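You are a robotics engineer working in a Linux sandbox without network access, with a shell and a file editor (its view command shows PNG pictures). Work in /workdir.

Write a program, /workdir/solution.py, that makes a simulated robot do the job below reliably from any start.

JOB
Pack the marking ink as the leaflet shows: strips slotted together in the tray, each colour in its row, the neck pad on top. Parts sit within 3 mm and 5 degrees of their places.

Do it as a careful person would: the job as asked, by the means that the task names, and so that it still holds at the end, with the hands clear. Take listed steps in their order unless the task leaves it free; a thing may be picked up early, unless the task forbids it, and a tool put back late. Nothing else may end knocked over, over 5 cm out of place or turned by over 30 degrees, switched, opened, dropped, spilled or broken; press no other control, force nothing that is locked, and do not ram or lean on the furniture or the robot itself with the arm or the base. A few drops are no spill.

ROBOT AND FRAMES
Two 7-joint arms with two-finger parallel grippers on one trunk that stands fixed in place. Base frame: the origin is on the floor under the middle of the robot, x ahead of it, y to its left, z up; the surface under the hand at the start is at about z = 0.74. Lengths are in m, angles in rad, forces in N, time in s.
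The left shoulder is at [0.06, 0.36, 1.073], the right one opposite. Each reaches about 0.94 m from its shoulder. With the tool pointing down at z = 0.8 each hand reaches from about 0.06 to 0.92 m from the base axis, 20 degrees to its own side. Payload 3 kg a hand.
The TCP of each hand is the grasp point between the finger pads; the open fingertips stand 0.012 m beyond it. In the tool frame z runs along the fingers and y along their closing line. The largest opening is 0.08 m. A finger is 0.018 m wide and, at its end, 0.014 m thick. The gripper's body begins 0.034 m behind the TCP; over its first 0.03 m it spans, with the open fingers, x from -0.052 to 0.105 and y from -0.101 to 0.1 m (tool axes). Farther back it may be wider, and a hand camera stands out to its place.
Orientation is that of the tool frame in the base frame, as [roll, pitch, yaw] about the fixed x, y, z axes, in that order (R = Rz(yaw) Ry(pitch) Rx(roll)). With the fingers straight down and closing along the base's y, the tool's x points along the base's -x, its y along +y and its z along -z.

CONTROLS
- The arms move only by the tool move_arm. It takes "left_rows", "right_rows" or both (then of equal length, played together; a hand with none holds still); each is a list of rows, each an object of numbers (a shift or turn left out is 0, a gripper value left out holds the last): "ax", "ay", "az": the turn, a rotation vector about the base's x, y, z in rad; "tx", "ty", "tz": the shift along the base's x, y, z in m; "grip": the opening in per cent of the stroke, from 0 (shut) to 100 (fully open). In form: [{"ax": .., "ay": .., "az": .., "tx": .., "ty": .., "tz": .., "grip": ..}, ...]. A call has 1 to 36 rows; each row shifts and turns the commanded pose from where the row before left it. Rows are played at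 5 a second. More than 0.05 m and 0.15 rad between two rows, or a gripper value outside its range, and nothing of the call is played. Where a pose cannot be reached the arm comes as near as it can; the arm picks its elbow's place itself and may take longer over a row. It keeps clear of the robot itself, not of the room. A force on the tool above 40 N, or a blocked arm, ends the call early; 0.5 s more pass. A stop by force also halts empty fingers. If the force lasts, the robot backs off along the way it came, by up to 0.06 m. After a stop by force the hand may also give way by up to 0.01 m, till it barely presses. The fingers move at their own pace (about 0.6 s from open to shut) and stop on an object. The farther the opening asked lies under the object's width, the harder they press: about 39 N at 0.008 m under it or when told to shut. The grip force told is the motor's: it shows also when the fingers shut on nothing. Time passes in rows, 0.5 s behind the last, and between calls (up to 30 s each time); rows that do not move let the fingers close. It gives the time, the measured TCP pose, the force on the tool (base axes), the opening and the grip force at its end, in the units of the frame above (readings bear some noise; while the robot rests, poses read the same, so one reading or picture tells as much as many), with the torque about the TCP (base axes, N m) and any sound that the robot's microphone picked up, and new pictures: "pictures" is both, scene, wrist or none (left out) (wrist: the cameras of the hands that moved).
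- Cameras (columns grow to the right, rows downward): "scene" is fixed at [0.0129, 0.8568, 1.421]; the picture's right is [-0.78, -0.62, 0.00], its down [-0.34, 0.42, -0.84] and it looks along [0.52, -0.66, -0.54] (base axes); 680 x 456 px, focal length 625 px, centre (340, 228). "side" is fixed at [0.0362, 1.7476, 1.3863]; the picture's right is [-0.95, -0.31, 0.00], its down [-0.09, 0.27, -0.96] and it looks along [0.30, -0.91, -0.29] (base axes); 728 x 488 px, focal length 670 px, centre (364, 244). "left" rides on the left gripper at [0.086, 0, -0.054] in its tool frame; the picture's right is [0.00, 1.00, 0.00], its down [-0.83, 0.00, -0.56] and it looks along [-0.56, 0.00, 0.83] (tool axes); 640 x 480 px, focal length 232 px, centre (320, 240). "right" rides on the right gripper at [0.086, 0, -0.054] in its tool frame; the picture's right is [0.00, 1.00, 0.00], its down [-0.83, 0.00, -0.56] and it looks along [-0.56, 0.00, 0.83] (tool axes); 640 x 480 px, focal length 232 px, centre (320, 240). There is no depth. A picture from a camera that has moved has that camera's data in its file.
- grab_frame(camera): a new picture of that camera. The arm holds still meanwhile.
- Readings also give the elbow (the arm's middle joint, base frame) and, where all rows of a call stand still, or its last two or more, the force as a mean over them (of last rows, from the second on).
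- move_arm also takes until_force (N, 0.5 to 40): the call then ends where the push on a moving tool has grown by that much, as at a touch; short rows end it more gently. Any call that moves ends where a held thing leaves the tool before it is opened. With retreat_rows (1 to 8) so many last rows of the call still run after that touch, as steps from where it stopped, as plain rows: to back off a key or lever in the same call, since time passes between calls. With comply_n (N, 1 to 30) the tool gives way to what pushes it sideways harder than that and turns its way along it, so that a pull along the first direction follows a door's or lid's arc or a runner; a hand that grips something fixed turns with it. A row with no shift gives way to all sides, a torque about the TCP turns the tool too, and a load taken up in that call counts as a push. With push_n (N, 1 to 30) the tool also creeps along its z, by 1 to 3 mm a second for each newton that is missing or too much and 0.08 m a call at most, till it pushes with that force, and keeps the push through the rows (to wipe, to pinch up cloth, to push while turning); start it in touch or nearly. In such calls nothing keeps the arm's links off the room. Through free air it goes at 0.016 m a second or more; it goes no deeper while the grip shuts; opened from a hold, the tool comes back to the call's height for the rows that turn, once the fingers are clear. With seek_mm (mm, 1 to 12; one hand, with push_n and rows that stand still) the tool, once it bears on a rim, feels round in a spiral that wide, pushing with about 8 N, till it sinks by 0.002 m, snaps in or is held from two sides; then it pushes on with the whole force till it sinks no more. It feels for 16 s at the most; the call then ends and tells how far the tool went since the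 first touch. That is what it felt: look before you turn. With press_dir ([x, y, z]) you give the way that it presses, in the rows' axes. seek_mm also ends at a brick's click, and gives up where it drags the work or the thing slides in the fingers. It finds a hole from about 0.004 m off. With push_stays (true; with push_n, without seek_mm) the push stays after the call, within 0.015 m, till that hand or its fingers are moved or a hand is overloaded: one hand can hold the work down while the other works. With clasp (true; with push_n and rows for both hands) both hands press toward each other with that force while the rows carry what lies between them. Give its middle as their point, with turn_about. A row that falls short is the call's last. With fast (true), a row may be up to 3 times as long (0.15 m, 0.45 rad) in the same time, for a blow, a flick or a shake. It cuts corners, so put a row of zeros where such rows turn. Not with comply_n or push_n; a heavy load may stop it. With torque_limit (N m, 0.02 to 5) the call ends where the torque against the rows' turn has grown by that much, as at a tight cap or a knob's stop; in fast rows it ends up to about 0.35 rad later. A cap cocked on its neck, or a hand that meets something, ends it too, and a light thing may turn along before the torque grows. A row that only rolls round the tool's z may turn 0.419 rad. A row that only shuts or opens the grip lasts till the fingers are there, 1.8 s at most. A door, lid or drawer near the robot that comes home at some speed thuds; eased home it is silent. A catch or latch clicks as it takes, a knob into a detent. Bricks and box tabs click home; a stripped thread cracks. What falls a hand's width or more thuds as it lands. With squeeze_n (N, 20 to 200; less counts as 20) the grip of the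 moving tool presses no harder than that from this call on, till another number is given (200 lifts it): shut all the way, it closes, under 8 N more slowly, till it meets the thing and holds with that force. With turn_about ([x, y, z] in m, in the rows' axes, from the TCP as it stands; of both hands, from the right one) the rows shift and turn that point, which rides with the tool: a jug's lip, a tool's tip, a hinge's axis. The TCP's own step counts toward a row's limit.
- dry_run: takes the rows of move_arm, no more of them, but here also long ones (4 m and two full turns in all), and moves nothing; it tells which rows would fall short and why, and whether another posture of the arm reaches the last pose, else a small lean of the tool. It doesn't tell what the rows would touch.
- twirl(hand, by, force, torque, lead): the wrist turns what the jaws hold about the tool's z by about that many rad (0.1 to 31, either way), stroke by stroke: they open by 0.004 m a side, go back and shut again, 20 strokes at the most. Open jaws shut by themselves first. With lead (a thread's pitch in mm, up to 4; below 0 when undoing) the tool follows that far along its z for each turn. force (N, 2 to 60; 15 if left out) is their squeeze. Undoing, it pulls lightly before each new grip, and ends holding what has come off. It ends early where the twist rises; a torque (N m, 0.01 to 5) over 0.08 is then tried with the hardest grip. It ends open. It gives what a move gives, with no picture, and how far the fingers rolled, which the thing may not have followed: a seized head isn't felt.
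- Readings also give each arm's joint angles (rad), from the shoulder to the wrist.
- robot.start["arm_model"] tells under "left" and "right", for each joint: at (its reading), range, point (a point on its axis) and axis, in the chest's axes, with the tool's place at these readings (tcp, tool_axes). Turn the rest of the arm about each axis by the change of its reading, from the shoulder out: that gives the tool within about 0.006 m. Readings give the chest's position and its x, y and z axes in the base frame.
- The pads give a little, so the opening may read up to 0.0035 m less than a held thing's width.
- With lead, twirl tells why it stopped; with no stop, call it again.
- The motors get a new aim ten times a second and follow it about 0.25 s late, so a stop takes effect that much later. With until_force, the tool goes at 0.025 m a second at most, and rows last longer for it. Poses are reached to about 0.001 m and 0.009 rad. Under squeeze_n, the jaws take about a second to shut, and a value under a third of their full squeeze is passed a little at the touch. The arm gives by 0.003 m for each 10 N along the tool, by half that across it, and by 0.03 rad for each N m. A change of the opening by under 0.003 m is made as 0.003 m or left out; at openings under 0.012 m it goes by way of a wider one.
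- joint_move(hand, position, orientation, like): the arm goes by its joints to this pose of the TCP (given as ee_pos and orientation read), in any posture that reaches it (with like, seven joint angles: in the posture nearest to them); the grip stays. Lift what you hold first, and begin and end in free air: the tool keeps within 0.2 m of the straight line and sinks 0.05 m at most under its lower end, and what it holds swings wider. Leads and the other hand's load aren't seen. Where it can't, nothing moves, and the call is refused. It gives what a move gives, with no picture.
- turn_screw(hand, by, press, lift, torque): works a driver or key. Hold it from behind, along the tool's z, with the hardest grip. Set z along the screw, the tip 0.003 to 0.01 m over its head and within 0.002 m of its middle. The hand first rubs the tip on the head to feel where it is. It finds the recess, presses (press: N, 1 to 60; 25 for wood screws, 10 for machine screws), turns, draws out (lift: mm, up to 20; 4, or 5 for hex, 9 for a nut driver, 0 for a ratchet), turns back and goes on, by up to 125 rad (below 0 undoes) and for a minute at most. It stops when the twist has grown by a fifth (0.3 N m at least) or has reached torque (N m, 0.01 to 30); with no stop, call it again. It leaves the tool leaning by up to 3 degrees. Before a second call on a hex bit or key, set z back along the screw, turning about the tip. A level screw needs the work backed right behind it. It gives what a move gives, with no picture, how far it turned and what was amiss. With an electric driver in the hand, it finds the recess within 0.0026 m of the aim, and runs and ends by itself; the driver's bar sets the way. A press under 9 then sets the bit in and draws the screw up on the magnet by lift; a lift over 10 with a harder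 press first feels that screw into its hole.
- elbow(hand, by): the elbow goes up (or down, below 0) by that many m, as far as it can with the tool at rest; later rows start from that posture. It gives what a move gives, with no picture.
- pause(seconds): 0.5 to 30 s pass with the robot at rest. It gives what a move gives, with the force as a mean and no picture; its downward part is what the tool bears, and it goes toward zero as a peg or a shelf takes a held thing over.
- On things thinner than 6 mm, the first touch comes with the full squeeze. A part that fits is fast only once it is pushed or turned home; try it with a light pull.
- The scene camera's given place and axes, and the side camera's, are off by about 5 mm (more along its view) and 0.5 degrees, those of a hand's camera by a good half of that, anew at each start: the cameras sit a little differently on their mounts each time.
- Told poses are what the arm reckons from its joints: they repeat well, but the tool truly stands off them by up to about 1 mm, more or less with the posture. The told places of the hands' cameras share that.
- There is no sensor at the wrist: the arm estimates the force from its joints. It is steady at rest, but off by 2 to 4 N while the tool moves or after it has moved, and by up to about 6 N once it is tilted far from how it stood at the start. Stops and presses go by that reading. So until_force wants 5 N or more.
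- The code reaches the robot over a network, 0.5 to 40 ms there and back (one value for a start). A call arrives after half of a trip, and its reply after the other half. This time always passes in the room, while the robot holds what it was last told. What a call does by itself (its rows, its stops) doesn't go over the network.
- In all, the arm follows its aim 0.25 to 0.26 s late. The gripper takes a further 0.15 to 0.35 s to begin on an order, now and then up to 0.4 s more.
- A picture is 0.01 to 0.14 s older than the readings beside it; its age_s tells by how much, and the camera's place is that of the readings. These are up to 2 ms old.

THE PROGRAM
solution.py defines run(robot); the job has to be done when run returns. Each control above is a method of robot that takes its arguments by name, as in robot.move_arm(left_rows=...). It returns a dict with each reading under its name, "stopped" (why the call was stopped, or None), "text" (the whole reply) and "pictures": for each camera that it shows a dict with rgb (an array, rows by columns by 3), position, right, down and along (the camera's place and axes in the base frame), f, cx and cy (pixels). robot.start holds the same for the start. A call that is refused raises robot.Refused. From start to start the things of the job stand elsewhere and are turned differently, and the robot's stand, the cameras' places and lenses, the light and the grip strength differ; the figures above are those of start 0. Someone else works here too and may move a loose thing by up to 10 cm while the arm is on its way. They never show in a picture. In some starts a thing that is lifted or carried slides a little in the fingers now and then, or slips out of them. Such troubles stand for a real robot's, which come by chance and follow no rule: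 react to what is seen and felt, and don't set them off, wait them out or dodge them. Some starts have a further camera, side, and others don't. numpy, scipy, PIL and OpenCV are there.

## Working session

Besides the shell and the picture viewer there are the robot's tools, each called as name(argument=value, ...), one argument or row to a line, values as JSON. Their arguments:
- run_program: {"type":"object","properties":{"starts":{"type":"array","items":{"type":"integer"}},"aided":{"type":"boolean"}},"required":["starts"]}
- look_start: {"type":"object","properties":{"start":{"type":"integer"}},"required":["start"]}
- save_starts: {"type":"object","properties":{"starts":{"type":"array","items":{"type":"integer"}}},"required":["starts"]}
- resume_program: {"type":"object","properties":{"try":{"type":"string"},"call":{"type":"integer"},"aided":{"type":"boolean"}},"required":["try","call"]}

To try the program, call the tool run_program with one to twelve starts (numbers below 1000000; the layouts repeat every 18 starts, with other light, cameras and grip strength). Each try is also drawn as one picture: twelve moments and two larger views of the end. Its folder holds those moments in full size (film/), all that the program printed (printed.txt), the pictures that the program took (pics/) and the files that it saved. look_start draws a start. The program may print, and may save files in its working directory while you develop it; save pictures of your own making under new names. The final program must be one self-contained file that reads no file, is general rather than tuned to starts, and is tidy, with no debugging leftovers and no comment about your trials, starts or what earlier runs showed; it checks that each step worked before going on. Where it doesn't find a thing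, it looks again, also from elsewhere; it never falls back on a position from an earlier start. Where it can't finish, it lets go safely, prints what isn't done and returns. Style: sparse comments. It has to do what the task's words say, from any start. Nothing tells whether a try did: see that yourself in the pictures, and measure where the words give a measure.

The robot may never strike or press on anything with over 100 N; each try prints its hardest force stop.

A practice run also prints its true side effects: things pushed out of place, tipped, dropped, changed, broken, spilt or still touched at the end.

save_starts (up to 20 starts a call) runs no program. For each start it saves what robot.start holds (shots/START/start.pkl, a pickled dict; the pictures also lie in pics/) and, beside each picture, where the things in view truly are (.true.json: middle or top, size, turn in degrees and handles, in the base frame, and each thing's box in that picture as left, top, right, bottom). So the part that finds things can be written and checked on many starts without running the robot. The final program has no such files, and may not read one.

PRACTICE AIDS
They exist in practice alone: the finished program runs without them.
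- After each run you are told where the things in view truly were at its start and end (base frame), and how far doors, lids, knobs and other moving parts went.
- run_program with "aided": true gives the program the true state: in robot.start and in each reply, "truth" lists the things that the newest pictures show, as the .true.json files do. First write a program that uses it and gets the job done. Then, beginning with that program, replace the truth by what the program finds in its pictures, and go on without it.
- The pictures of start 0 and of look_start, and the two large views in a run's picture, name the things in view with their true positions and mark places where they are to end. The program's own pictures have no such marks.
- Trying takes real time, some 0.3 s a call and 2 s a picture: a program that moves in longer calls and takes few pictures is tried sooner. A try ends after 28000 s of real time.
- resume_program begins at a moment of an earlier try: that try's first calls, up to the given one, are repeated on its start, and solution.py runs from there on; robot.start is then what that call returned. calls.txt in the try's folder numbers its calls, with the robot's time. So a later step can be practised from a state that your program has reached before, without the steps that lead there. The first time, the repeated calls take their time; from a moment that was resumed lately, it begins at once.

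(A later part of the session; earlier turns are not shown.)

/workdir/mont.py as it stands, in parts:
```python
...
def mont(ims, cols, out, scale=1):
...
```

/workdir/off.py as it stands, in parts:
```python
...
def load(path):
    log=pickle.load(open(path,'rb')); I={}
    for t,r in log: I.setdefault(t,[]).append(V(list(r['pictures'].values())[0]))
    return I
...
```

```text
truly, at the start (base frame, m): bottle tray middle [0.586, 0.184, 0.775], turned 43.0 degrees; long strip middle [0.563, 0.423, 0.785], turned -83.0 degrees; long strip middle [0.603, 0.427, 0.785], turned -83.0 degrees; short strip middle [0.444, 0.409, 0.785], turned -83.0 degrees; short strip middle [0.484, 0.413, 0.785], turned -83.0 degrees; short strip middle [0.523, 0.418, 0.785], turned -83.0 degrees; black marking ink bottle middle [0.752, -0.054, 0.788], turned -125.0 degrees; black marking ink bottle middle [0.806, -0.169, 0.788], turned 95.0 degrees; black marking ink bottle middle [0.719, -0.148, 0.788], turned -157.0 degrees; blue marking ink bottle middle [0.641, 0.011, 0.788], turned 89.0 degrees; blue marking ink bottle middle [0.459, -0.027, 0.788], turned 109.0 degrees; blue marking ink bottle middle [0.337, -0.133, 0.788], turned -144.0 degrees; red marking ink bottle middle [0.626, -0.289, 0.788], turned -174.0 degrees; red marking ink bottle middle [0.56, -0.101, 0.788], turned -87.0 degrees; red marking ink bottle middle [0.46, -0.141, 0.788], turned 165.0 degrees; green marking ink bottle middle [0.581, 0.001, 0.788], turned 94.0 degrees
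truly, at the end (base frame, m): bottle tray middle [0.586, 0.184, 0.775], turned 43.0 degrees; long strip middle [0.563, 0.423, 0.785], turned -83.0 degrees; long strip middle [0.603, 0.427, 0.785], turned -83.0 degrees; short strip middle [0.444, 0.409, 0.785], turned -83.0 degrees; short strip middle [0.484, 0.413, 0.785], turned -83.0 degrees; short strip middle [0.523, 0.418, 0.785], turned -83.0 degrees; black marking ink bottle middle [0.752, -0.054, 0.788], turned -125.0 degrees; black marking ink bottle middle [0.806, -0.169, 0.788], turned 95.0 degrees; black marking ink bottle middle [0.719, -0.148, 0.788], turned -157.0 degrees; blue marking ink bottle middle [0.641, 0.011, 0.788], turned 89.0 degrees; blue marking ink bottle middle [0.459, -0.027, 0.788], turned 109.0 degrees; blue marking ink bottle middle [0.337, -0.133, 0.788], turned -144.0 degrees; red marking ink bottle middle [0.626, -0.289, 0.788], turned -174.0 degrees; red marking ink bottle middle [0.56, -0.101, 0.788], turned -87.0 degrees; red marking ink bottle middle [0.46, -0.141, 0.788], turned 165.0 degrees; green marking ink bottle middle [0.581, 0.001, 0.788], turned 94.0 degrees
0.2  0.8 -0.2] [1.6 0.  1.6] [-0.141, -0.88, -0.22, 2.676, -0.171, 1.339, -0.243] None 2.6
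left [ 0.48  0.4   1.06  0.   -0.3   0.  ] 0.451 err [-0.6  0.2  0.1] [0.4 2.  0.3] [0.005, -0.185, -0.086, 2.264, -0.038, 1.365, -0.063] None 4.4
left [ 0.62  0.14  1.06 -0.   -0.3   0.  ] 0.611 err [-0.6 -0.2 -0.1] [0.4 2.  0.3] [0.234, 0.354, 0.127, 1.581, 0.061, 1.492, 0.347] None 6.9
left [ 0.566  0.184  1.     1.077 -0.     0.   ] 0.467 err [-0.1  0.5 -1.2] [ 1.  -2.3  1.5] [0.284, 0.049, 0.051, 2.206, -0.005, 0.885, 1.419] None 9.8
left [ 0.566  0.184  0.93   0.377 -0.     0.   ] 0.452 err [ 0.2  0.2 -1. ] [0.7 2.4 2.5] [0.25, 0.166, 0.086, 2.257, -0.021, 0.721, 0.73] None 11.7
left [ 0.566  0.184  0.95  -0.323 -0.25   0.   ] 0.511 err [ 0.2 -0.1 -1. ] [1.2 4.9 1.4] [0.194, 0.251, 0.147, 2.032, -0.037, 1.117, 0.038] None 14.0
left [ 0.566  0.184  0.93  -1.023 -0.     0.   ] 0.452 err [-0.2  0.1 -0.8] [0.  1.9 0.3] [0.124, 0.169, 0.211, 2.257, -0.054, 0.723, -0.651] None 16.4
left [ 0.566  0.184  1.    -1.923 -0.     0.   ] 0.467 err [-0.3  0.  -0.4] [ 1.3 -2.2 -0.7] [0.07, 0.049, 0.269, 2.208, -0.019, 0.885, -1.574] None 18.5
left [ 0.33  0.48  1.12 -0.   -0.    0.  ] 0.328 err [ 0.3 -0.5 -0.5] [-5.6 -0.   0.4] [-0.468, -0.857, 0.038, 2.679, 0.035, 1.321, -0.45] None 22.2
right [ 0.45 -0.28  1.06  0.   -0.3   0.  ] 0.429 err [ 0.1  1.  -0.5] [-3.4  2.   1.5] [0.082, -0.257, 0.094, 2.34, 0.072, 1.356, 0.143] None 24.3
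right [ 0.68 -0.18  1.06  0.   -0.3   0.  ] 0.655 err [ 0.5  1.1 -0.4] [-3.4  2.   1.5] [0.159, 0.527, 0.138, 1.318, 0.012, 1.592, 0.286] None 26.4
right [ 0.566  0.184  1.    -0.598 -0.     0.   ] 0.669 err [ 0.7  1.1 -0.4] [ 1.8 -3.7 -0.8] [0.728, 0.703, 0.14, 1.223, -0.098, 1.216, 1.466] None 29.3
right [ 0.566  0.184  0.93   0.102 -0.     0.   ] 0.658 err [0.3 0.5 0.3] [-3.9  2.6  0.4] [0.653, 0.78, 0.243, 1.288, -0.19, 1.1, 0.812] None 31.2
right [ 0.545  0.162  0.95   0.802 -0.25   0.   ] 0.686 err [ 0.7  0.8 -0.2] [ 2.5 -0.3 -0. ] [0.613, 0.866, 0.353, 1.072, -0.246, 1.494, 0.127] None 33.5
right [ 0.566  0.184  0.93   1.502 -0.     0.   ] 0.658 err [0.6 0.9 0.3] [-2.1 -1.5  0.4] [0.506, 0.82, 0.461, 1.283, -0.372, 1.122, -0.503] None 35.9
right [ 0.566  0.184  1.     2.402 -0.     0.   ] 0.669 err [ 0.6  0.7 -0.1] [-0.2 -2.6  0.4] [0.422, 0.789, 0.618, 1.21, -0.447, 1.272, -1.377] None 38.0
right [ 0.33 -0.48  1.12  0.   -0.    0.  ] 0.328 err [ 0.7  2.1 -0.2] [-1.6  0.  -1.6] [-0.553, -0.864, 0.115, 2.679, 0.089, 1.325, -0.499] None 42.5

start 26: the program ran to its end; ended at 44 s after 31 calls; force stops 0; side effects: none; picture: runs/005_start26/film.png
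truly, at the start (base frame, m): bottle tray middle [0.559, 0.04, 0.775], turned -84.0 degrees; long strip middle [0.45, 0.26, 0.785], turned -85.0 degrees; long strip middle [0.49, 0.264, 0.785], turned -85.0 degrees; short strip middle [0.33, 0.249, 0.785], turned -85.0 degrees; short strip middle [0.37, 0.253, 0.785], turned -85.0 degrees; short strip middle [0.41, 0.256, 0.785], turned -85.0 degrees; black marking ink bottle middle [0.69, -0.083, 0.788], turned 157.0 degrees; black marking ink bottle middle [0.386, -0.1, 0.788], turned 170.0 degrees; black marking ink bottle middle [0.819, -0.193, 0.788], turned -2.0 degrees; blue marking ink bottle middle [0.574, -0.401, 0.788], turned -81.0 degrees; blue marking ink bottle middle [0.539, -0.179, 0.788], turned -70.0 degrees; blue marking ink bottle middle [0.42, -0.253, 0.788], turned 165.0 degrees; red marking ink bottle middle [0.537, -0.101, 0.788], turned -180.0 degrees; red marking ink bottle middle [0.624, -0.11, 0.788], turned 8.0 degrees; red marking ink bottle middle [0.464, -0.148, 0.788], turned 164.0 degrees; green marking ink bottle middle [0.741, -0.176, 0.788], turned 120.0 degrees
truly, at the end (base frame, m): bottle tray middle [0.559, 0.04, 0.775], turned -84.0 degrees; long strip middle [0.45, 0.26, 0.785], turned -85.0 degrees; long strip middle [0.49, 0.264, 0.785], turned -85.0 degrees; short strip middle [0.33, 0.249, 0.785], turned -85.0 degrees; short strip middle [0.37, 0.253, 0.785], turned -85.0 degrees; short strip middle [0.41, 0.256, 0.785], turned -85.0 degrees; black marking ink bottle middle [0.69, -0.083, 0.788], turned 157.0 degrees; black marking ink bottle middle [0.386, -0.1, 0.788], turned 170.0 degrees; black marking ink bottle middle [0.819, -0.193, 0.788], turned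 -2.0 degrees; blue marking ink bottle middle [0.574, -0.401, 0.788], turned -81.0 degrees; blue marking ink bottle middle [0.539, -0.179, 0.788], turned -70.0 degrees; blue marking ink bottle middle [0.42, -0.253, 0.788], turned 165.0 degrees; red marking ink bottle middle [0.537, -0.101, 0.788], turned -180.0 degrees; red marking ink bottle middle [0.624, -0.11, 0.788], turned 8.0 degrees; red marking ink bottle middle [0.464, -0.148, 0.788], turned 164.0 degrees; green marking ink bottle middle [0.741, -0.176, 0.788], turned 120.0 degrees
2.  -0.6] [-0.136, -0.883, -0.225, 2.677, -0.178, 1.337, -0.241] None 2.4
left [ 0.48  0.4   1.06  0.   -0.3   0.  ] 0.451 err [-0.3 -0.4 -0.4] [ 1.5 -2.  -4.1] [-0.017, -0.185, -0.063, 2.265, -0.037, 1.358, -0.066] None 4.3
left [ 0.62  0.14  1.06 -0.   -0.3   0.  ] 0.611 err [-0.3 -0.3  0.1] [ 3.4 -2.  -4.7] [0.216, 0.354, 0.15, 1.583, 0.049, 1.491, 0.351] None 6.9
left [ 0.539  0.04   1.     0.83  -0.     0.   ] 0.506 err [-0.3 -0.1 -0.5] [ 2.4  2.6 -2.2] [0.433, 0.164, 0.161, 2.054, -0.033, 0.93, 1.44] None 9.4
left [ 0.539  0.04   0.93   0.13  -0.     0.   ] 0.492 err [-0.3  0.4 -0.6] [-1.6 -0.2 -0.2] [0.375, 0.271, 0.218, 2.114, -0.082, 0.764, 0.773] None 11.4
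left [ 0.539  0.04   0.95  -0.57  -0.25   0.   ] 0.551 err [-0.2  0.6  0. ] [ 0.2 -2.5  3.2] [0.309, 0.367, 0.305, 1.874, -0.108, 1.168, 0.096] None 13.8
left [ 0.539  0.04   0.93  -1.27  -0.     0.   ] 0.492 err [0.  0.1 0. ] [-2.1 -0.   1.6] [0.202, 0.286, 0.396, 2.108, -0.155, 0.771, -0.574] None 16.1
left [ 0.539  0.04   1.    -2.17  -0.     0.   ] 0.506 err [ 0.2  0.1 -1. ] [-0.9 -1.3 -2.4] [0.084, 0.183, 0.522, 2.058, -0.113, 0.925, -1.506] None 18.3
left [ 0.33  0.48  1.12 -0.   -0.    0.  ] 0.328 err [-0.3  1.3  0.6] [ 1.6 -7.  -0.6] [-0.55, -0.866, 0.101, 2.679, 0.082, 1.321, -0.504] None 22.5
right [ 0.45 -0.28  1.06  0.   -0.3   0.  ] 0.429 err [-0.2 -0.2 -1.2] [-1.5  4.   0.1] [0.089, -0.257, 0.084, 2.342, 0.072, 1.356, 0.141] None 24.6
right [ 0.68 -0.18  1.06  0.   -0.3   0.  ] 0.655 err [-0.1 -0.7 -0.5] [-0.4  2.  -1.5] [0.162, 0.52, 0.129, 1.326, 0.019, 1.588, 0.283] None 27.6
right [ 0.539  0.04   1.    -0.724 -0.     0.   ] 0.553 err [ 0.9 -0.2 -0.6] [ 1.2 -1.1 -0.3] [0.539, 0.3, 0.169, 1.864, -0.059, 0.981, 1.459] None 30.8
right [ 0.539  0.04   0.93  -0.024 -0.     0.   ] 0.54 err [ 0.3  0.1 -0.7] [-1.5  2.  -2.3] [0.464, 0.405, 0.248, 1.913, -0.129, 0.841, 0.806] None 32.8
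right [ 0.539  0.04   0.95   0.676 -0.25   0.   ] 0.598 err [ 0.5 -0.3 -1.2] [-1.8 -0.2 -3.7] [0.398, 0.524, 0.353, 1.646, -0.169, 1.258, 0.129] None 35.1
right [ 0.539  0.04   0.93   1.376 -0.     0.   ] 0.54 err [ 0.4 -0.1 -1.2] [-1.3  3.9  2.9] [0.264, 0.436, 0.466, 1.911, -0.251, 0.855, -0.52] None 37.5
right [ 0.539  0.04   1.     2.276 -0.     0.   ] 0.553 err [ 0.9 -0.5 -1. ] [ 0.8 -4.  -5.1] [0.115, 0.36, 0.637, 1.861, -0.255, 1.0, -1.41] None 39.7
right [ 0.33 -0.48  1.12  0.   -0.    0.  ] 0.328 err [ 0.3  0.  -0.6] [ 1.6  2.  -3.6] [-0.597, -0.864, 0.143, 2.676, 0.112, 1.328, -0.527] None 44.1

start 27: the program ran to its end; ended at 42 s after 31 calls; force stops 0; side effects: none; picture: runs/005_start27/film.png
truly, at the start (base frame, m): bottle tray middle [0.541, 0.07, 0.775], turned -9.0 degrees; long strip middle [0.528, 0.344, 0.785], turned -67.0 degrees; long strip middle [0.565, 0.359, 0.785], turned -67.0 degrees; short strip middle [0.418, 0.297, 0.785], turned -67.0 degrees; short strip middle [0.455, 0.313, 0.785], turned -67.0 degrees; short strip middle [0.491, 0.328, 0.785], turned -67.0 degrees; black marking ink bottle middle [0.48, -0.226, 0.788], turned -102.0 degrees; black marking ink bottle middle [0.588, -0.361, 0.788], turned 133.0 degrees; black marking ink bottle middle [0.564, -0.103, 0.788], turned 105.0 degrees; blue marking ink bottle middle [0.685, -0.26, 0.788], turned -171.0 degrees; blue marking ink bottle middle [0.263, -0.085, 0.788], turned 174.0 degrees; blue marking ink bottle middle [0.298, -0.22, 0.788], turned -37.0 degrees; red marking ink bottle middle [0.397, -0.245, 0.788], turned -108.0 degrees; red marking ink bottle middle [0.665, -0.123, 0.788], turned 106.0 degrees; red marking ink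 bottle middle [0.487, -0.377, 0.788], turned -146.0 degrees; green marking ink bottle middle [0.426, -0.135, 0.788], turned 167.0 degrees
truly, at the end (base frame, m): bottle tray middle [0.541, 0.07, 0.775], turned -9.0 degrees; long strip middle [0.528, 0.344, 0.785], turned -67.0 degrees; long strip middle [0.565, 0.359, 0.785], turned -67.0 degrees; short strip middle [0.418, 0.297, 0.785], turned -67.0 degrees; short strip middle [0.455, 0.313, 0.785], turned -67.0 degrees; short strip middle [0.491, 0.328, 0.785], turned -67.0 degrees; black marking ink bottle middle [0.48, -0.226, 0.788], turned -102.0 degrees; black marking ink bottle middle [0.588, -0.361, 0.788], turned 133.0 degrees; black marking ink bottle middle [0.564, -0.103, 0.788], turned 105.0 degrees; blue marking ink bottle middle [0.685, -0.26, 0.788], turned -171.0 degrees; blue marking ink bottle middle [0.263, -0.085, 0.788], turned 174.0 degrees; blue marking ink bottle middle [0.298, -0.22, 0.788], turned -37.0 degrees; red marking ink bottle middle [0.397, -0.245, 0.788], turned -108.0 degrees; red marking ink bottle middle [0.665, -0.123, 0.788], turned 106.0 degrees; red marking ink bottle middle [0.487, -0.377, 0.788], turned -146.0 degrees; green marking ink bottle middle [0.426, -0.135, 0.788], turned 167.0 degrees
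.1 -0.1] [0.6 0.  0.6] [-0.173, -0.874, -0.195, 2.676, -0.154, 1.333, -0.264] None 2.2
left [ 0.48  0.4   1.06  0.   -0.3   0.  ] 0.451 err [-0.3  0.6  0.4] [-3.4 -0.   2.7] [-0.003, -0.187, -0.079, 2.264, -0.035, 1.363, -0.065] None 4.1
left [ 0.62  0.14  1.06 -0.   -0.3   0.  ] 0.611 err [-0.6 -0.3 -0.1] [0.6 2.  1.4] [0.229, 0.353, 0.134, 1.583, 0.059, 1.491, 0.349] None 6.6
left [ 0.521  0.07   1.     0.857 -0.     0.   ] 0.476 err [-0.7 -0.2  0. ] [-2.6  0.1  1.2] [0.403, 0.072, 0.161, 2.175, -0.012, 0.895, 1.429] None 9.2
left [ 0.521  0.07   0.93   0.157 -0.     0.   ] 0.461 err [-0.1 -0.5 -0.5] [3.2 2.5 1.1] [0.367, 0.192, 0.197, 2.224, -0.058, 0.735, 0.761] None 11.2
left [ 0.521  0.07   0.95  -0.543 -0.25   0.   ] 0.52 err [ 0.1 -0.4 -0.3] [-0.8  1.7  0.4] [0.307, 0.279, 0.269, 1.998, -0.07, 1.127, 0.07] None 13.5
left [ 0.521  0.07   0.93  -1.243 -0.     0.   ] 0.461 err [-0.4  0.4 -0.5] [0.7 4.  3. ] [0.223, 0.197, 0.34, 2.225, -0.094, 0.735, -0.611] None 15.9
left [ 0.521  0.07   1.    -2.143 -0.     0.   ] 0.476 err [-0.1 -0.1 -0.2] [-0.9 -1.3 -1. ] [0.148, 0.079, 0.419, 2.173, -0.04, 0.895, -1.553] None 18.1
left [ 0.33  0.48  1.12 -0.   -0.    0.  ] 0.328 err [ 0.2 -0.2  1. ] [0.4 0.  5.6] [-0.489, -0.859, 0.056, 2.676, 0.045, 1.323, -0.457] None 22.2
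right [ 0.45 -0.28  1.06  0.   -0.3   0.  ] 0.429 err [ 0.1  0.4 -0.8] [ 0.4 -2.  -3.7] [0.044, -0.26, 0.126, 2.344, 0.082, 1.353, 0.134] None 24.4
right [ 0.68 -0.18  1.06  0.   -0.3   0.  ] 0.655 err [ 0.2  0.6 -0.9] [ 0.4 -2.  -3.7] [0.133, 0.524, 0.171, 1.328, 0.0, 1.583, 0.297] None 26.6
right [ 0.521  0.07   1.    -0.671 -0.     0.   ] 0.559 err [ 0.4 -0.2 -0.2] [2.5 5.7 1.9] [0.541, 0.323, 0.229, 1.833, -0.08, 0.998, 1.471] None 29.1
right [ 0.521  0.07   0.93   0.029 -0.     0.   ] 0.546 err [ 0.3  0.4 -0.9] [ 1.5  2.  -1.9] [0.468, 0.428, 0.305, 1.887, -0.162, 0.852, 0.827] None 31.1
right [ 0.521  0.07   0.95   0.729 -0.25   0.   ] 0.605 err [ 0.6 -0.1 -0.6] [ 2.6  2.3 -0.8] [0.408, 0.555, 0.41, 1.613, -0.201, 1.272, 0.147] None 33.4
right [ 0.521  0.07   0.93   1.429 -0.     0.   ] 0.546 err [ 0.7 -0.5 -1. ] [-3.9  1.2 -0.9] [0.272, 0.466, 0.522, 1.88, -0.3, 0.874, -0.487] None 35.8
right [ 0.521  0.07   1.     2.329 -0.     0.   ] 0.559 err [ 0.4  0.  -0.9] [-1.2 -1.7 -0.9] [0.117, 0.401, 0.707, 1.827, -0.305, 1.023, -1.382] None 38.0
right [ 0.33 -0.48  1.12  0.   -0.    0.  ] 0.328 err [-0.4 -1.4  0. ] [ 1.6  3.  -1.6] [-0.661, -0.871, 0.19, 2.674, 0.15, 1.335, -0.572] None 42.4

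start 28: the program ran to its end; ended at 42 s after 31 calls; force stops 0; side effects: none; picture: runs/005_start28/film.png
truly, at the start (base frame, m): bottle tray middle [0.78, 0.053, 0.775], turned 118.0 degrees; long strip middle [0.713, 0.327, 0.785], turned -116.0 degrees; long strip middle [0.749, 0.31, 0.785], turned -116.0 degrees; short strip middle [0.605, 0.379, 0.785], turned -116.0 degrees; short strip middle [0.641, 0.362, 0.785], turned -116.0 degrees; short strip middle [0.677, 0.344, 0.785], turned -116.0 degrees; black marking ink bottle middle [0.873, -0.283, 0.788], turned 135.0 degrees; black marking ink bottle middle [0.823, -0.414, 0.788], turned -171.0 degrees; black marking ink bottle middle [0.756, -0.144, 0.788], turned -7.0 degrees; blue marking ink bottle middle [0.803, -0.341, 0.788], turned -81.0 degrees; blue marking ink bottle middle [0.52, -0.194, 0.788], turned 118.0 degrees; blue marking ink bottle middle [0.504, -0.286, 0.788], turned 87.0 degrees; red marking ink bottle middle [0.689, -0.415, 0.788], turned -11.0 degrees; red marking ink bottle middle [0.485, -0.054, 0.788], turned 134.0 degrees; red marking ink bottle middle [0.739, -0.248, 0.788], turned 148.0 degrees; green marking ink bottle middle [0.845, -0.12, 0.788], turned 151.0 degrees
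truly, at the end (base frame, m): bottle tray middle [0.78, 0.053, 0.775], turned 118.0 degrees; long strip middle [0.713, 0.327, 0.785], turned -116.0 degrees; long strip middle [0.749, 0.31, 0.785], turned -116.0 degrees; short strip middle [0.605, 0.379, 0.785], turned -116.0 degrees; short strip middle [0.641, 0.362, 0.785], turned -116.0 degrees; short strip middle [0.677, 0.344, 0.785], turned -116.0 degrees; black marking ink bottle middle [0.873, -0.283, 0.788], turned 135.0 degrees; black marking ink bottle middle [0.823, -0.414, 0.788], turned -171.0 degrees; black marking ink bottle middle [0.756, -0.144, 0.788], turned -7.0 degrees; blue marking ink bottle middle [0.803, -0.341, 0.788], turned -81.0 degrees; blue marking ink bottle middle [0.52, -0.194, 0.788], turned 118.0 degrees; blue marking ink bottle middle [0.504, -0.286, 0.788], turned 87.0 degrees; red marking ink bottle middle [0.689, -0.415, 0.788], turned -11.0 degrees; red marking ink bottle middle [0.485, -0.054, 0.788], turned 134.0 degrees; red marking ink bottle middle [0.739, -0.248, 0.788], turned 148.0 degrees; green marking ink bottle middle [0.845, -0.12, 0.788], turned 151.0 degrees
[ 0.4 -2.  -0.4] [-0.136, -0.883, -0.222, 2.676, -0.175, 1.339, -0.237] None 2.6
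left [ 0.48  0.4   1.06  0.   -0.3   0.  ] 0.451 err [-0.4  0.6 -0.1] [-3.4  2.  -2.5] [0.056, -0.185, -0.134, 2.264, -0.045, 1.365, -0.061] None 4.7
left [ 0.62  0.14  1.06 -0.   -0.3   0.  ] 0.611 err [-0.2  0.3 -0.5] [-1.5  3.  -3.1] [0.274, 0.353, 0.079, 1.581, 0.075, 1.494, 0.332] None 7.0
left [ 0.76   0.053  1.     0.997 -0.     0.   ] 0.69 err [-0.3  0.4 -0.4] [-0.6  4.6 -0.4] [0.461, 0.806, -0.08, 1.042, 0.063, 1.299, 1.384] None 9.7
left [ 0.76   0.053  0.93   0.297 -0.     0.   ] 0.679 err [-0.1  0.3 -0.3] [-2.4  2.4 -0.4] [0.393, 0.855, 0.03, 1.138, -0.021, 1.152, 0.719] None 11.7
left [ 0.714  0.073  0.95  -0.403 -0.25   0.   ] 0.688 err [ 0.6  0.6 -0.6] [-3.  -3.1  2.8] [0.325, 0.845, 0.145, 1.072, -0.099, 1.478, 0.054] None 14.0
left [ 0.76   0.053  0.93  -1.103 -0.     0.   ] 0.679 err [-0.6  0.  -0.4] [ 3.4 -2.3  3.5] [0.255, 0.866, 0.251, 1.143, -0.213, 1.155, -0.593] None 16.3
left [ 0.76   0.053  1.    -2.003 -0.     0.   ] 0.69 err [ 0.2 -0.2 -0.1] [-1.5 -3.3 -4.5] [0.18, 0.836, 0.401, 1.045, -0.305, 1.311, -1.47] None 18.4
left [ 0.33  0.48  1.12 -0.   -0.    0.  ] 0.328 err [-0.8  0.5 -1. ] [ 1.6 -2.   1.6] [-0.468, -0.862, 0.038, 2.684, 0.03, 1.318, -0.449] None 22.4
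right [ 0.45 -0.28  1.06  0.   -0.3   0.  ] 0.429 err [-0.4  1.4 -0.3] [-1.5  2.   0.1] [0.087, -0.258, 0.089, 2.34, 0.073, 1.358, 0.143] None 24.6
right [ 0.68 -0.18  1.06  0.   -0.3   0.  ] 0.655 err [0.7 1.  0.1] [-1.5  2.   0.1] [0.162, 0.527, 0.133, 1.316, 0.016, 1.593, 0.284] None 26.9
right [ 0.717  0.028  1.    -0.879 -0.     0.   ] 0.688 err [ 0.3  0.9 -0.2] [ 0.4 -0.5  1.6] [0.525, 0.796, 0.016, 1.059, -0.012, 1.286, 1.419] None 29.6
right [ 0.725  0.033  0.93  -0.179 -0.     0.   ] 0.688 err [ 0.2  0.4 -0.2] [ 1.6 -0.3 -0.4] [0.463, 0.899, 0.119, 1.063, -0.099, 1.183, 0.754] None 31.6
right [ 0.673  0.003  0.95   0.521 -0.25  -0.   ] 0.686 err [ 0.4  0.2 -0.7] [-4.7 -2.7 -4.8] [0.396, 0.85, 0.232, 1.073, -0.166, 1.485, 0.093] None 33.9
right [ 0.725  0.033  0.93   1.221 -0.     0.   ] 0.688 err [ 0.2  0.3 -0.6] [-1.7  1.1  2.8] [0.34, 0.925, 0.333, 1.054, -0.284, 1.204, -0.574] None 36.2
right [ 0.717  0.028  1.     2.121 -0.     0.   ] 0.688 err [0.8 0.7 0. ] [-6.8 -2.3  1.8] [0.262, 0.853, 0.478, 1.038, -0.372, 1.33, -1.438] None 38.4
right [ 0.33 -0.48  1.12  0.   -0.    0.  ] 0.328 err [1.  0.3 0.2] [-3.6 -3.  -1.6] [-0.52, -0.86, 0.086, 2.679, 0.065, 1.319, -0.48] None 42.5

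start 29: the program ran to its end; ended at 43 s after 31 calls; force stops 0; side effects: none; picture: runs/005_start29/film.png
truly, at the start (base frame, m): bottle tray middle [0.634, 0.131, 0.775], turned -2.0 degrees; long strip middle [0.53, 0.443, 0.785], turned -89.0 degrees; long strip middle [0.57, 0.444, 0.785], turned -89.0 degrees; short strip middle [0.41, 0.441, 0.785], turned -89.0 degrees; short strip middle [0.45, 0.442, 0.785], turned -89.0 degrees; short strip middle [0.49, 0.443, 0.785], turned -89.0 degrees; black marking ink bottle middle [0.659, -0.027, 0.788], turned 146.0 degrees; black marking ink bottle middle [0.778, -0.21, 0.788], turned -112.0 degrees; black marking ink bottle middle [0.751, -0.06, 0.788], turned 68.0 degrees; blue marking ink bottle middle [0.443, -0.309, 0.788], turned -139.0 degrees; blue marking ink bottle middle [0.366, -0.171, 0.788], turned 86.0 degrees; blue marking ink bottle middle [0.507, -0.206, 0.788], turned 5.0 degrees; red marking ink bottle middle [0.638, -0.239, 0.788], turned -67.0 degrees; red marking ink bottle middle [0.446, -0.154, 0.788], turned -90.0 degrees; red marking ink bottle middle [0.683, -0.163, 0.788], turned 96.0 degrees; green marking ink bottle middle [0.374, -0.287, 0.788], turned 11.0 degrees
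truly, at the end (base frame, m): bottle tray middle [0.634, 0.131, 0.775], turned -2.0 degrees; long strip middle [0.53, 0.443, 0.785], turned -89.0 degrees; long strip middle [0.57, 0.444, 0.785], turned -89.0 degrees; short strip middle [0.41, 0.441, 0.785], turned -89.0 degrees; short strip middle [0.45, 0.442, 0.785], turned -89.0 degrees; short strip middle [0.49, 0.443, 0.785], turned -89.0 degrees; black marking ink bottle middle [0.659, -0.027, 0.788], turned 146.0 degrees; black marking ink bottle middle [0.778, -0.21, 0.788], turned -112.0 degrees; black marking ink bottle middle [0.751, -0.06, 0.788], turned 68.0 degrees; blue marking ink bottle middle [0.443, -0.309, 0.788], turned -139.0 degrees; blue marking ink bottle middle [0.366, -0.171, 0.788], turned 86.0 degrees; blue marking ink bottle middle [0.507, -0.206, 0.788], turned 5.0 degrees; red marking ink bottle middle [0.638, -0.239, 0.788], turned -67.0 degrees; red marking ink bottle middle [0.446, -0.154, 0.788], turned -90.0 degrees; red marking ink bottle middle [0.683, -0.163, 0.788], turned 96.0 degrees; green marking ink bottle middle [0.374, -0.287, 0.788], turned 11.0 degrees
.   2.6] [-0.065, -0.899, -0.279, 2.674, -0.223, 1.351, -0.194] None 2.6
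left [ 0.48  0.4   1.06  0.   -0.3   0.  ] 0.451 err [-0.4 -0.4  0.1] [-4.4  0.  -2.2] [0.007, -0.187, -0.087, 2.264, -0.037, 1.363, -0.066] None 4.3
left [ 0.62  0.14  1.06 -0.   -0.3   0.  ] 0.611 err [-0.2 -0.6 -0.2] [-3.4  2.  -4.5] [0.236, 0.354, 0.124, 1.58, 0.063, 1.492, 0.342] None 6.7
left [ 0.614  0.131  1.     1.02  -0.     0.   ] 0.529 err [-0.3  0.5 -0.6] [ 0.9 -2.4 -2.8] [0.368, 0.223, 0.024, 1.97, -0.009, 0.946, 1.414] None 9.7
left [ 0.614  0.131  0.93   0.32  -0.     0.   ] 0.515 err [ 0.3  0.1 -0.5] [ 0.4  0.1 -0.8] [0.297, 0.328, 0.099, 2.018, -0.045, 0.798, 0.742] None 11.7
left [ 0.614  0.131  0.95  -0.38  -0.25  -0.   ] 0.574 err [ 0.   0.5 -0.2] [-4.5  0.7  0.1] [0.215, 0.428, 0.197, 1.768, -0.075, 1.204, 0.061] None 14.1
left [ 0.614  0.131  0.93  -1.08  -0.     0.   ] 0.515 err [ 0.1 -0.2 -0.9] [-1.  -2.3 -3. ] [0.11, 0.34, 0.295, 2.019, -0.136, 0.798, -0.599] None 16.4
left [ 0.614  0.131  1.    -1.98  -0.     0.   ] 0.529 err [ 0.2  0.3 -0.6] [ 2.5  0.7 -3. ] [-0.012, 0.248, 0.428, 1.962, -0.126, 0.96, -1.506] None 18.6
left [ 0.33  0.48  1.12 -0.   -0.    0.  ] 0.328 err [ 0.5  0.  -0.5] [-1.6 -5.   3.6] [-0.531, -0.862, 0.089, 2.681, 0.073, 1.318, -0.487] None 22.6
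right [ 0.45 -0.28  1.06  0.   -0.3   0.  ] 0.429 err [-1.   0.9  0.3] [-0.6 -3.  -1.4] [0.171, -0.265, 0.009, 2.347, 0.056, 1.351, 0.161] None 24.9
right [ 0.68 -0.18  1.06  0.   -0.3   0.  ] 0.655 err [-0.7  0.8  0.5] [-1.5 -2.  -1.1] [0.22, 0.515, 0.054, 1.33, 0.051, 1.587, 0.265] None 27.3
right [ 0.614  0.131  1.    -0.692 -0.     0.   ] 0.666 err [-0.4  1.2 -0.5] [-1.2  1.   3.8] [0.702, 0.689, 0.037, 1.241, -0.024, 1.215, 1.429] None 29.8
right [ 0.614  0.131  0.93   0.008 -0.     0.   ] 0.655 err [-0.2  0.7 -0.3] [6.6 0.1 1. ] [0.62, 0.754, 0.148, 1.325, -0.11, 1.068, 0.771] None 31.8
right [ 0.591  0.111  0.95   0.708 -0.25   0.   ] 0.683 err [ 0.3  1.3 -0.1] [-4.6  0.  -3.1] [0.571, 0.845, 0.258, 1.086, -0.182, 1.485, 0.103] None 34.3
right [ 0.614  0.131  0.93   1.408 -0.     0.   ] 0.655 err [ 0.2  0.7 -0.1] [-4.2 -0.9 -3. ] [0.466, 0.789, 0.372, 1.307, -0.297, 1.1, -0.532] None 36.7
right [ 0.614  0.131  1.     2.308 -0.     0.   ] 0.666 err [ 0.2  0.6 -0.2] [ 2.4 -2.7 -4. ] [0.37, 0.752, 0.534, 1.236, -0.377, 1.246, -1.401] None 38.9
right [ 0.33 -0.48  1.12  0.   -0.    0.  ] 0.328 err [-0.8  1.7  0.1] [ 0.6 -2.  -6.6] [-0.461, -0.866, 0.037, 2.683, 0.03, 1.323, -0.438] None 43.3
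```

```bash
cd /workdir; ls; cat solution.py; cat off.py; cat mont.py
```

```text
calL0.npy
mont.py
off.py
pics
runs
shots
solution.py
start0
t1.py
t2.py
t3.py
t4.py
t5.py
v
import numpy as np, pickle
from scipy.spatial.transform import Rotation as Rot

FLIP = np.diag([-1.0, 1.0, -1.0])
def wrap(a): return (a + np.pi) % (2 * np.pi) - np.pi
def pose(p, yaw=0.0, lean=0.0, roll=0.0):
    T = np.eye(4); T[:3,:3] = Rot.from_euler("ZYX", [yaw, -lean, roll]).as_matrix() @ FLIP; T[:3,3] = p
    return T

class Arm:
    def __init__(s, robot, name):
        s.robot, s.name = robot, name
        s.side = 1 if name=='left' else -1
        s.shoulder = np.array([0.06, 0.36*s.side, 1.073])
        s.r = robot.start; s.aim = s.T
    @property
    def T(s):
        T=np.eye(4); T[:3,:3]=Rot.from_euler('xyz', s.r[s.name+'_orientation']).as_matrix(); T[:3,3]=s.r[s.name+'_ee_pos']; return T
    def bearing(s,p): return np.arctan2(p[1]-s.shoulder[1], p[0]-s.shoulder[0])
    def coords(s,T):
        yaw,pitch,roll=Rot.from_matrix(T[:3,:3]@FLIP).as_euler('ZYX')
        mid=s.bearing(T[:3,3])-s.side*np.pi/4
        return np.r_[T[:3,3],mid+wrap(yaw-mid),-pitch,roll]
    def stretch(s,T):
        z=T[:3,2]; F=T[:3,3]-0.207*z; d=s.shoulder-F; u=d-(d@z)*z
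        return np.linalg.norm(F+0.088*u/np.linalg.norm(u)-s.shoulder)
    def go(s,T,grip=None,**kw):
        a,b=s.coords(s.aim),s.coords(T)
        n=int(max(np.linalg.norm((b-a)[:3])/0.04,np.abs(b-a)[3:].sum()/0.13))+1
        rows=[]
        for k in range(1,n+1):
            c=a+(b-a)*k/n; N=pose(c[:3],*c[3:])
            rows.append(dict(zip(('tx','ty','tz','ax','ay','az'),map(float,np.r_[N[:3,3]-s.aim[:3,3],Rot.from_matrix(N[:3,:3]@s.aim[:3,:3].T).as_rotvec()]))))
            if grip is not None: rows[-1]['grip']=grip
            s.aim=N
        rows.append({})
        for i in range(0,len(rows),36):
            s.r=s.robot.move_arm(**{s.name+'_rows':rows[i:i+36]},**kw)
        M=s.T
        print(s.name,np.round(b,3),round(s.stretch(T),3),'err',np.round((M-T)[:3,3]*1000,1),np.round(Rot.from_matrix(M[:3,:3]@T[:3,:3].T).as_rotvec()*1000,1),s.r[s.name+'_joint angles'],s.r['stopped'],s.r['clock'])

def run(robot):
    tr=[t for t in robot.start['truth']['things'] if t['name']=='bottle tray'] if isinstance(robot.start['truth'],dict) else [t for t in robot.start['truth'] if t['name']=='bottle tray']
    c=np.array(tr[0]['centre'])
    log=[]
    L,R=Arm(robot,'left'),Arm(robot,'right')
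    for a in (L,R): log.append(('start',a.name,robot.start['pictures'][a.name],a.T,0.08))
    def snap(a,tag):
        r=robot.grab_frame(camera=a.name); log.append((tag,a.name,r['pictures'][a.name],a.T,a.r[a.name+'_grip_width']))
        log_truth.append(r.get('truth'))
    log_truth=[robot.start['truth']]
    park=lambda a: a.go(pose([0.33,0.48*a.side,1.12],0))
    park(R)
    for a,spots in ((L,[(0.48,0.40),(0.62,0.14)]),(R,[(0.45,-0.28),(0.68,-0.18)])):
        for xy in spots:
            a.go(pose([*xy,1.06],0,-0.3)); snap(a,'survey')
        b=a.bearing(c)
        for turn,z,lean in ((1.4,1.0,0),(0.7,0.93,0),(0,0.95,-0.25),(-0.7,0.93,0),(-1.6,1.0,0)):
            p=np.array([c[0]-0.02,c[1],z]); yaw=b+turn*a.side
            while a.stretch(pose(p,yaw,lean))>0.69: p[:2]-=0.01*np.array([np.cos(b),np.sin(b)])
            a.go(pose(p,yaw,lean)); snap(a,'cal')
        park(a)
    pickle.dump((log,log_truth),open('log.pkl','wb'))
import pickle,cv2,numpy as np
from scipy.spatial.transform import Rotation as Rot
from scipy.optimize import least_squares
from scipy.ndimage import map_coordinates, gaussian_filter
from mont import mont
class V:
    def __init__(s,pic):
        s.rgb=pic['rgb']; s.p=np.array(pic['position']); R=np.c_[pic['right'],pic['down'],pic['along']]
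        u,_,vt=np.linalg.svd(R); s.R=u@vt; s.f=pic['f']; s.c=np.array([pic['cx']-.5,pic['cy']-.5])
        s.m=s.rgb.min(2).astype(np.float32); s.l=s.rgb.astype(np.float32).mean(2)
    def pose(s,cal):
        return s.R@Rot.from_rotvec(cal[3:6]).as_matrix(), s.p+s.R@cal[:3]
    def proj(s,P,cal):
        R,p=s.pose(cal); q=(np.atleast_2d(P)-p)@R
        x=q[:,:2]/q[:,2:]
        if len(cal)>6: x=x*(1+cal[6]+cal[7]*(x**2).sum(1,keepdims=True))
        return x*s.f+s.c
    def ray(s,uv,cal):
        R,p=s.pose(cal); x=(np.atleast_2d(uv)-s.c)/s.f
        return p,np.c_[x,np.ones(len(x))]@R.T
    def onz(s,uv,z,cal):
        p,d=s.ray(uv,cal); return p+d*((z-p[2])/d[:,2])[:,None]
def search(img,uv,n,k,thr=6):
    t=np.arange(-k,k+.01,.25)
    pts=uv[:,None]+n[:,None]*t[None,:,None]
    pr=map_coordinates(img,[pts[...,1],pts[...,0]],order=3,mode='nearest')
    g=gaussian_filter(pr,(0,2.5),order=(0,1))*4
    i=np.clip(g.argmax(1),1,len(t)-2); r=np.arange(len(uv))
    a,b,c=g[r,i-1],g[r,i],g[r,i+1]
    o=t[i]+.25*np.clip(.5*(a-c)/np.minimum(a-2*b+c,-1e-6),-1,1)
    ok=(b>thr)&(abs(o)<k-.6)&(uv[:,0]>5)&(uv[:,0]<634)&(uv[:,1]>5)&(uv[:,1]<415)
    return o,ok
def Rz(a): return np.array([[np.cos(a),-np.sin(a),0],[np.sin(a),np.cos(a),0],[0,0,1]])
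def load(path):
    log=pickle.load(open(path,'rb')); I={}
    for t,r in log: I.setdefault(t,[]).append(V(list(r['pictures'].values())[0]))
    return I
def rect(v,cal,O,ex,ey,xr,yr,ppm=6,grid=10,g=.65):
    xs=np.arange(xr[0],xr[1],1/ppm); ys=np.arange(yr[1],yr[0],-1/ppm)
    X,Y=np.meshgrid(xs,ys); P=np.array(O)+(X.reshape(-1,1)*ex+Y.reshape(-1,1)*ey)/1000
    uv=v.proj(P,cal).astype(np.float32).reshape(*X.shape,2)
    im=cv2.remap(((v.rgb[...,::-1]/255.)**g*255).astype(np.uint8),uv[...,0],uv[...,1],cv2.INTER_CUBIC)
    o=im.copy()
    for x in range(int(np.ceil(xr[0]/grid))*grid,int(xr[1]),grid):
        u=int(round((x-xr[0])*ppm)); cv2.line(o,(u,0),(u,9999),(255,255,0),1); cv2.putText(im,str(x),(u+2,12),0,.4,(0,0,255));cv2.putText(o,str(x),(u+2,12),0,.4,(0,0,255))
    for y in range(int(np.ceil(yr[0]/grid))*grid,int(yr[1]),grid):
        u=int(round((yr[1]-y)*ppm)); cv2.line(o,(0,u),(9999,u),(255,255,0),1); cv2.putText(im,str(y),(2,u-2),0,.4,(0,0,255));cv2.putText(o,str(y),(2,u-2),0,.4,(0,0,255))
    return cv2.addWeighted(im,.65,o,.35,0)
import sys, cv2, numpy as np
def mont(ims, cols, out, scale=1):
    ims=[cv2.imread(i) if isinstance(i,str) else i for i in ims]
    h=max(i.shape[0] for i in ims); w=max(i.shape[1] for i in ims)
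    rows=(len(ims)+cols-1)//cols
    W=np.zeros((rows*h,cols*w,3),np.uint8)
    for k,i in enumerate(ims):
        W[(k//cols)*h:(k//cols)*h+i.shape[0],(k%cols)*w:(k%cols)*w+i.shape[1]]=i
    if scale!=1: W=cv2.resize(W,None,fx=scale,fy=scale,interpolation=cv2.INTER_CUBIC if scale>1 else cv2.INTER_AREA)
    cv2.imwrite(out,W)
if __name__=='__main__':
    mont(sys.argv[3:],int(sys.argv[2]),sys.argv[1])
```

View /workdir/start0/pics/000_scene.png

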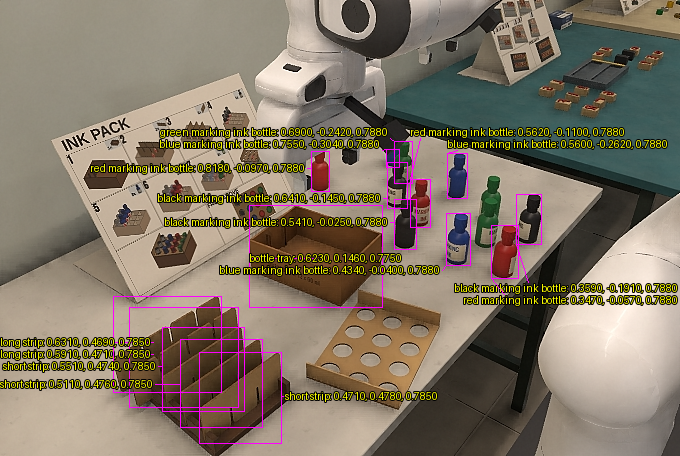

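```bash
cd /workdir; cat > t6.py <<'E'
import pickle,cv2,numpy as np,sys
from mont import mont
ims=[]
for s in map(int,sys.argv[1:]):
    log,tr=pickle.load(open(f'runs/005_start{s}/log.pkl','rb'))
    for tag,a,pic,T,w in log:
        if tag=='survey': ims.append(pic['rgb'][...,::-1].copy())
mont(ims,4,'v/a.png',0.75)
E
python t6.py 18 20 24 28
```

```text
(no output)
```

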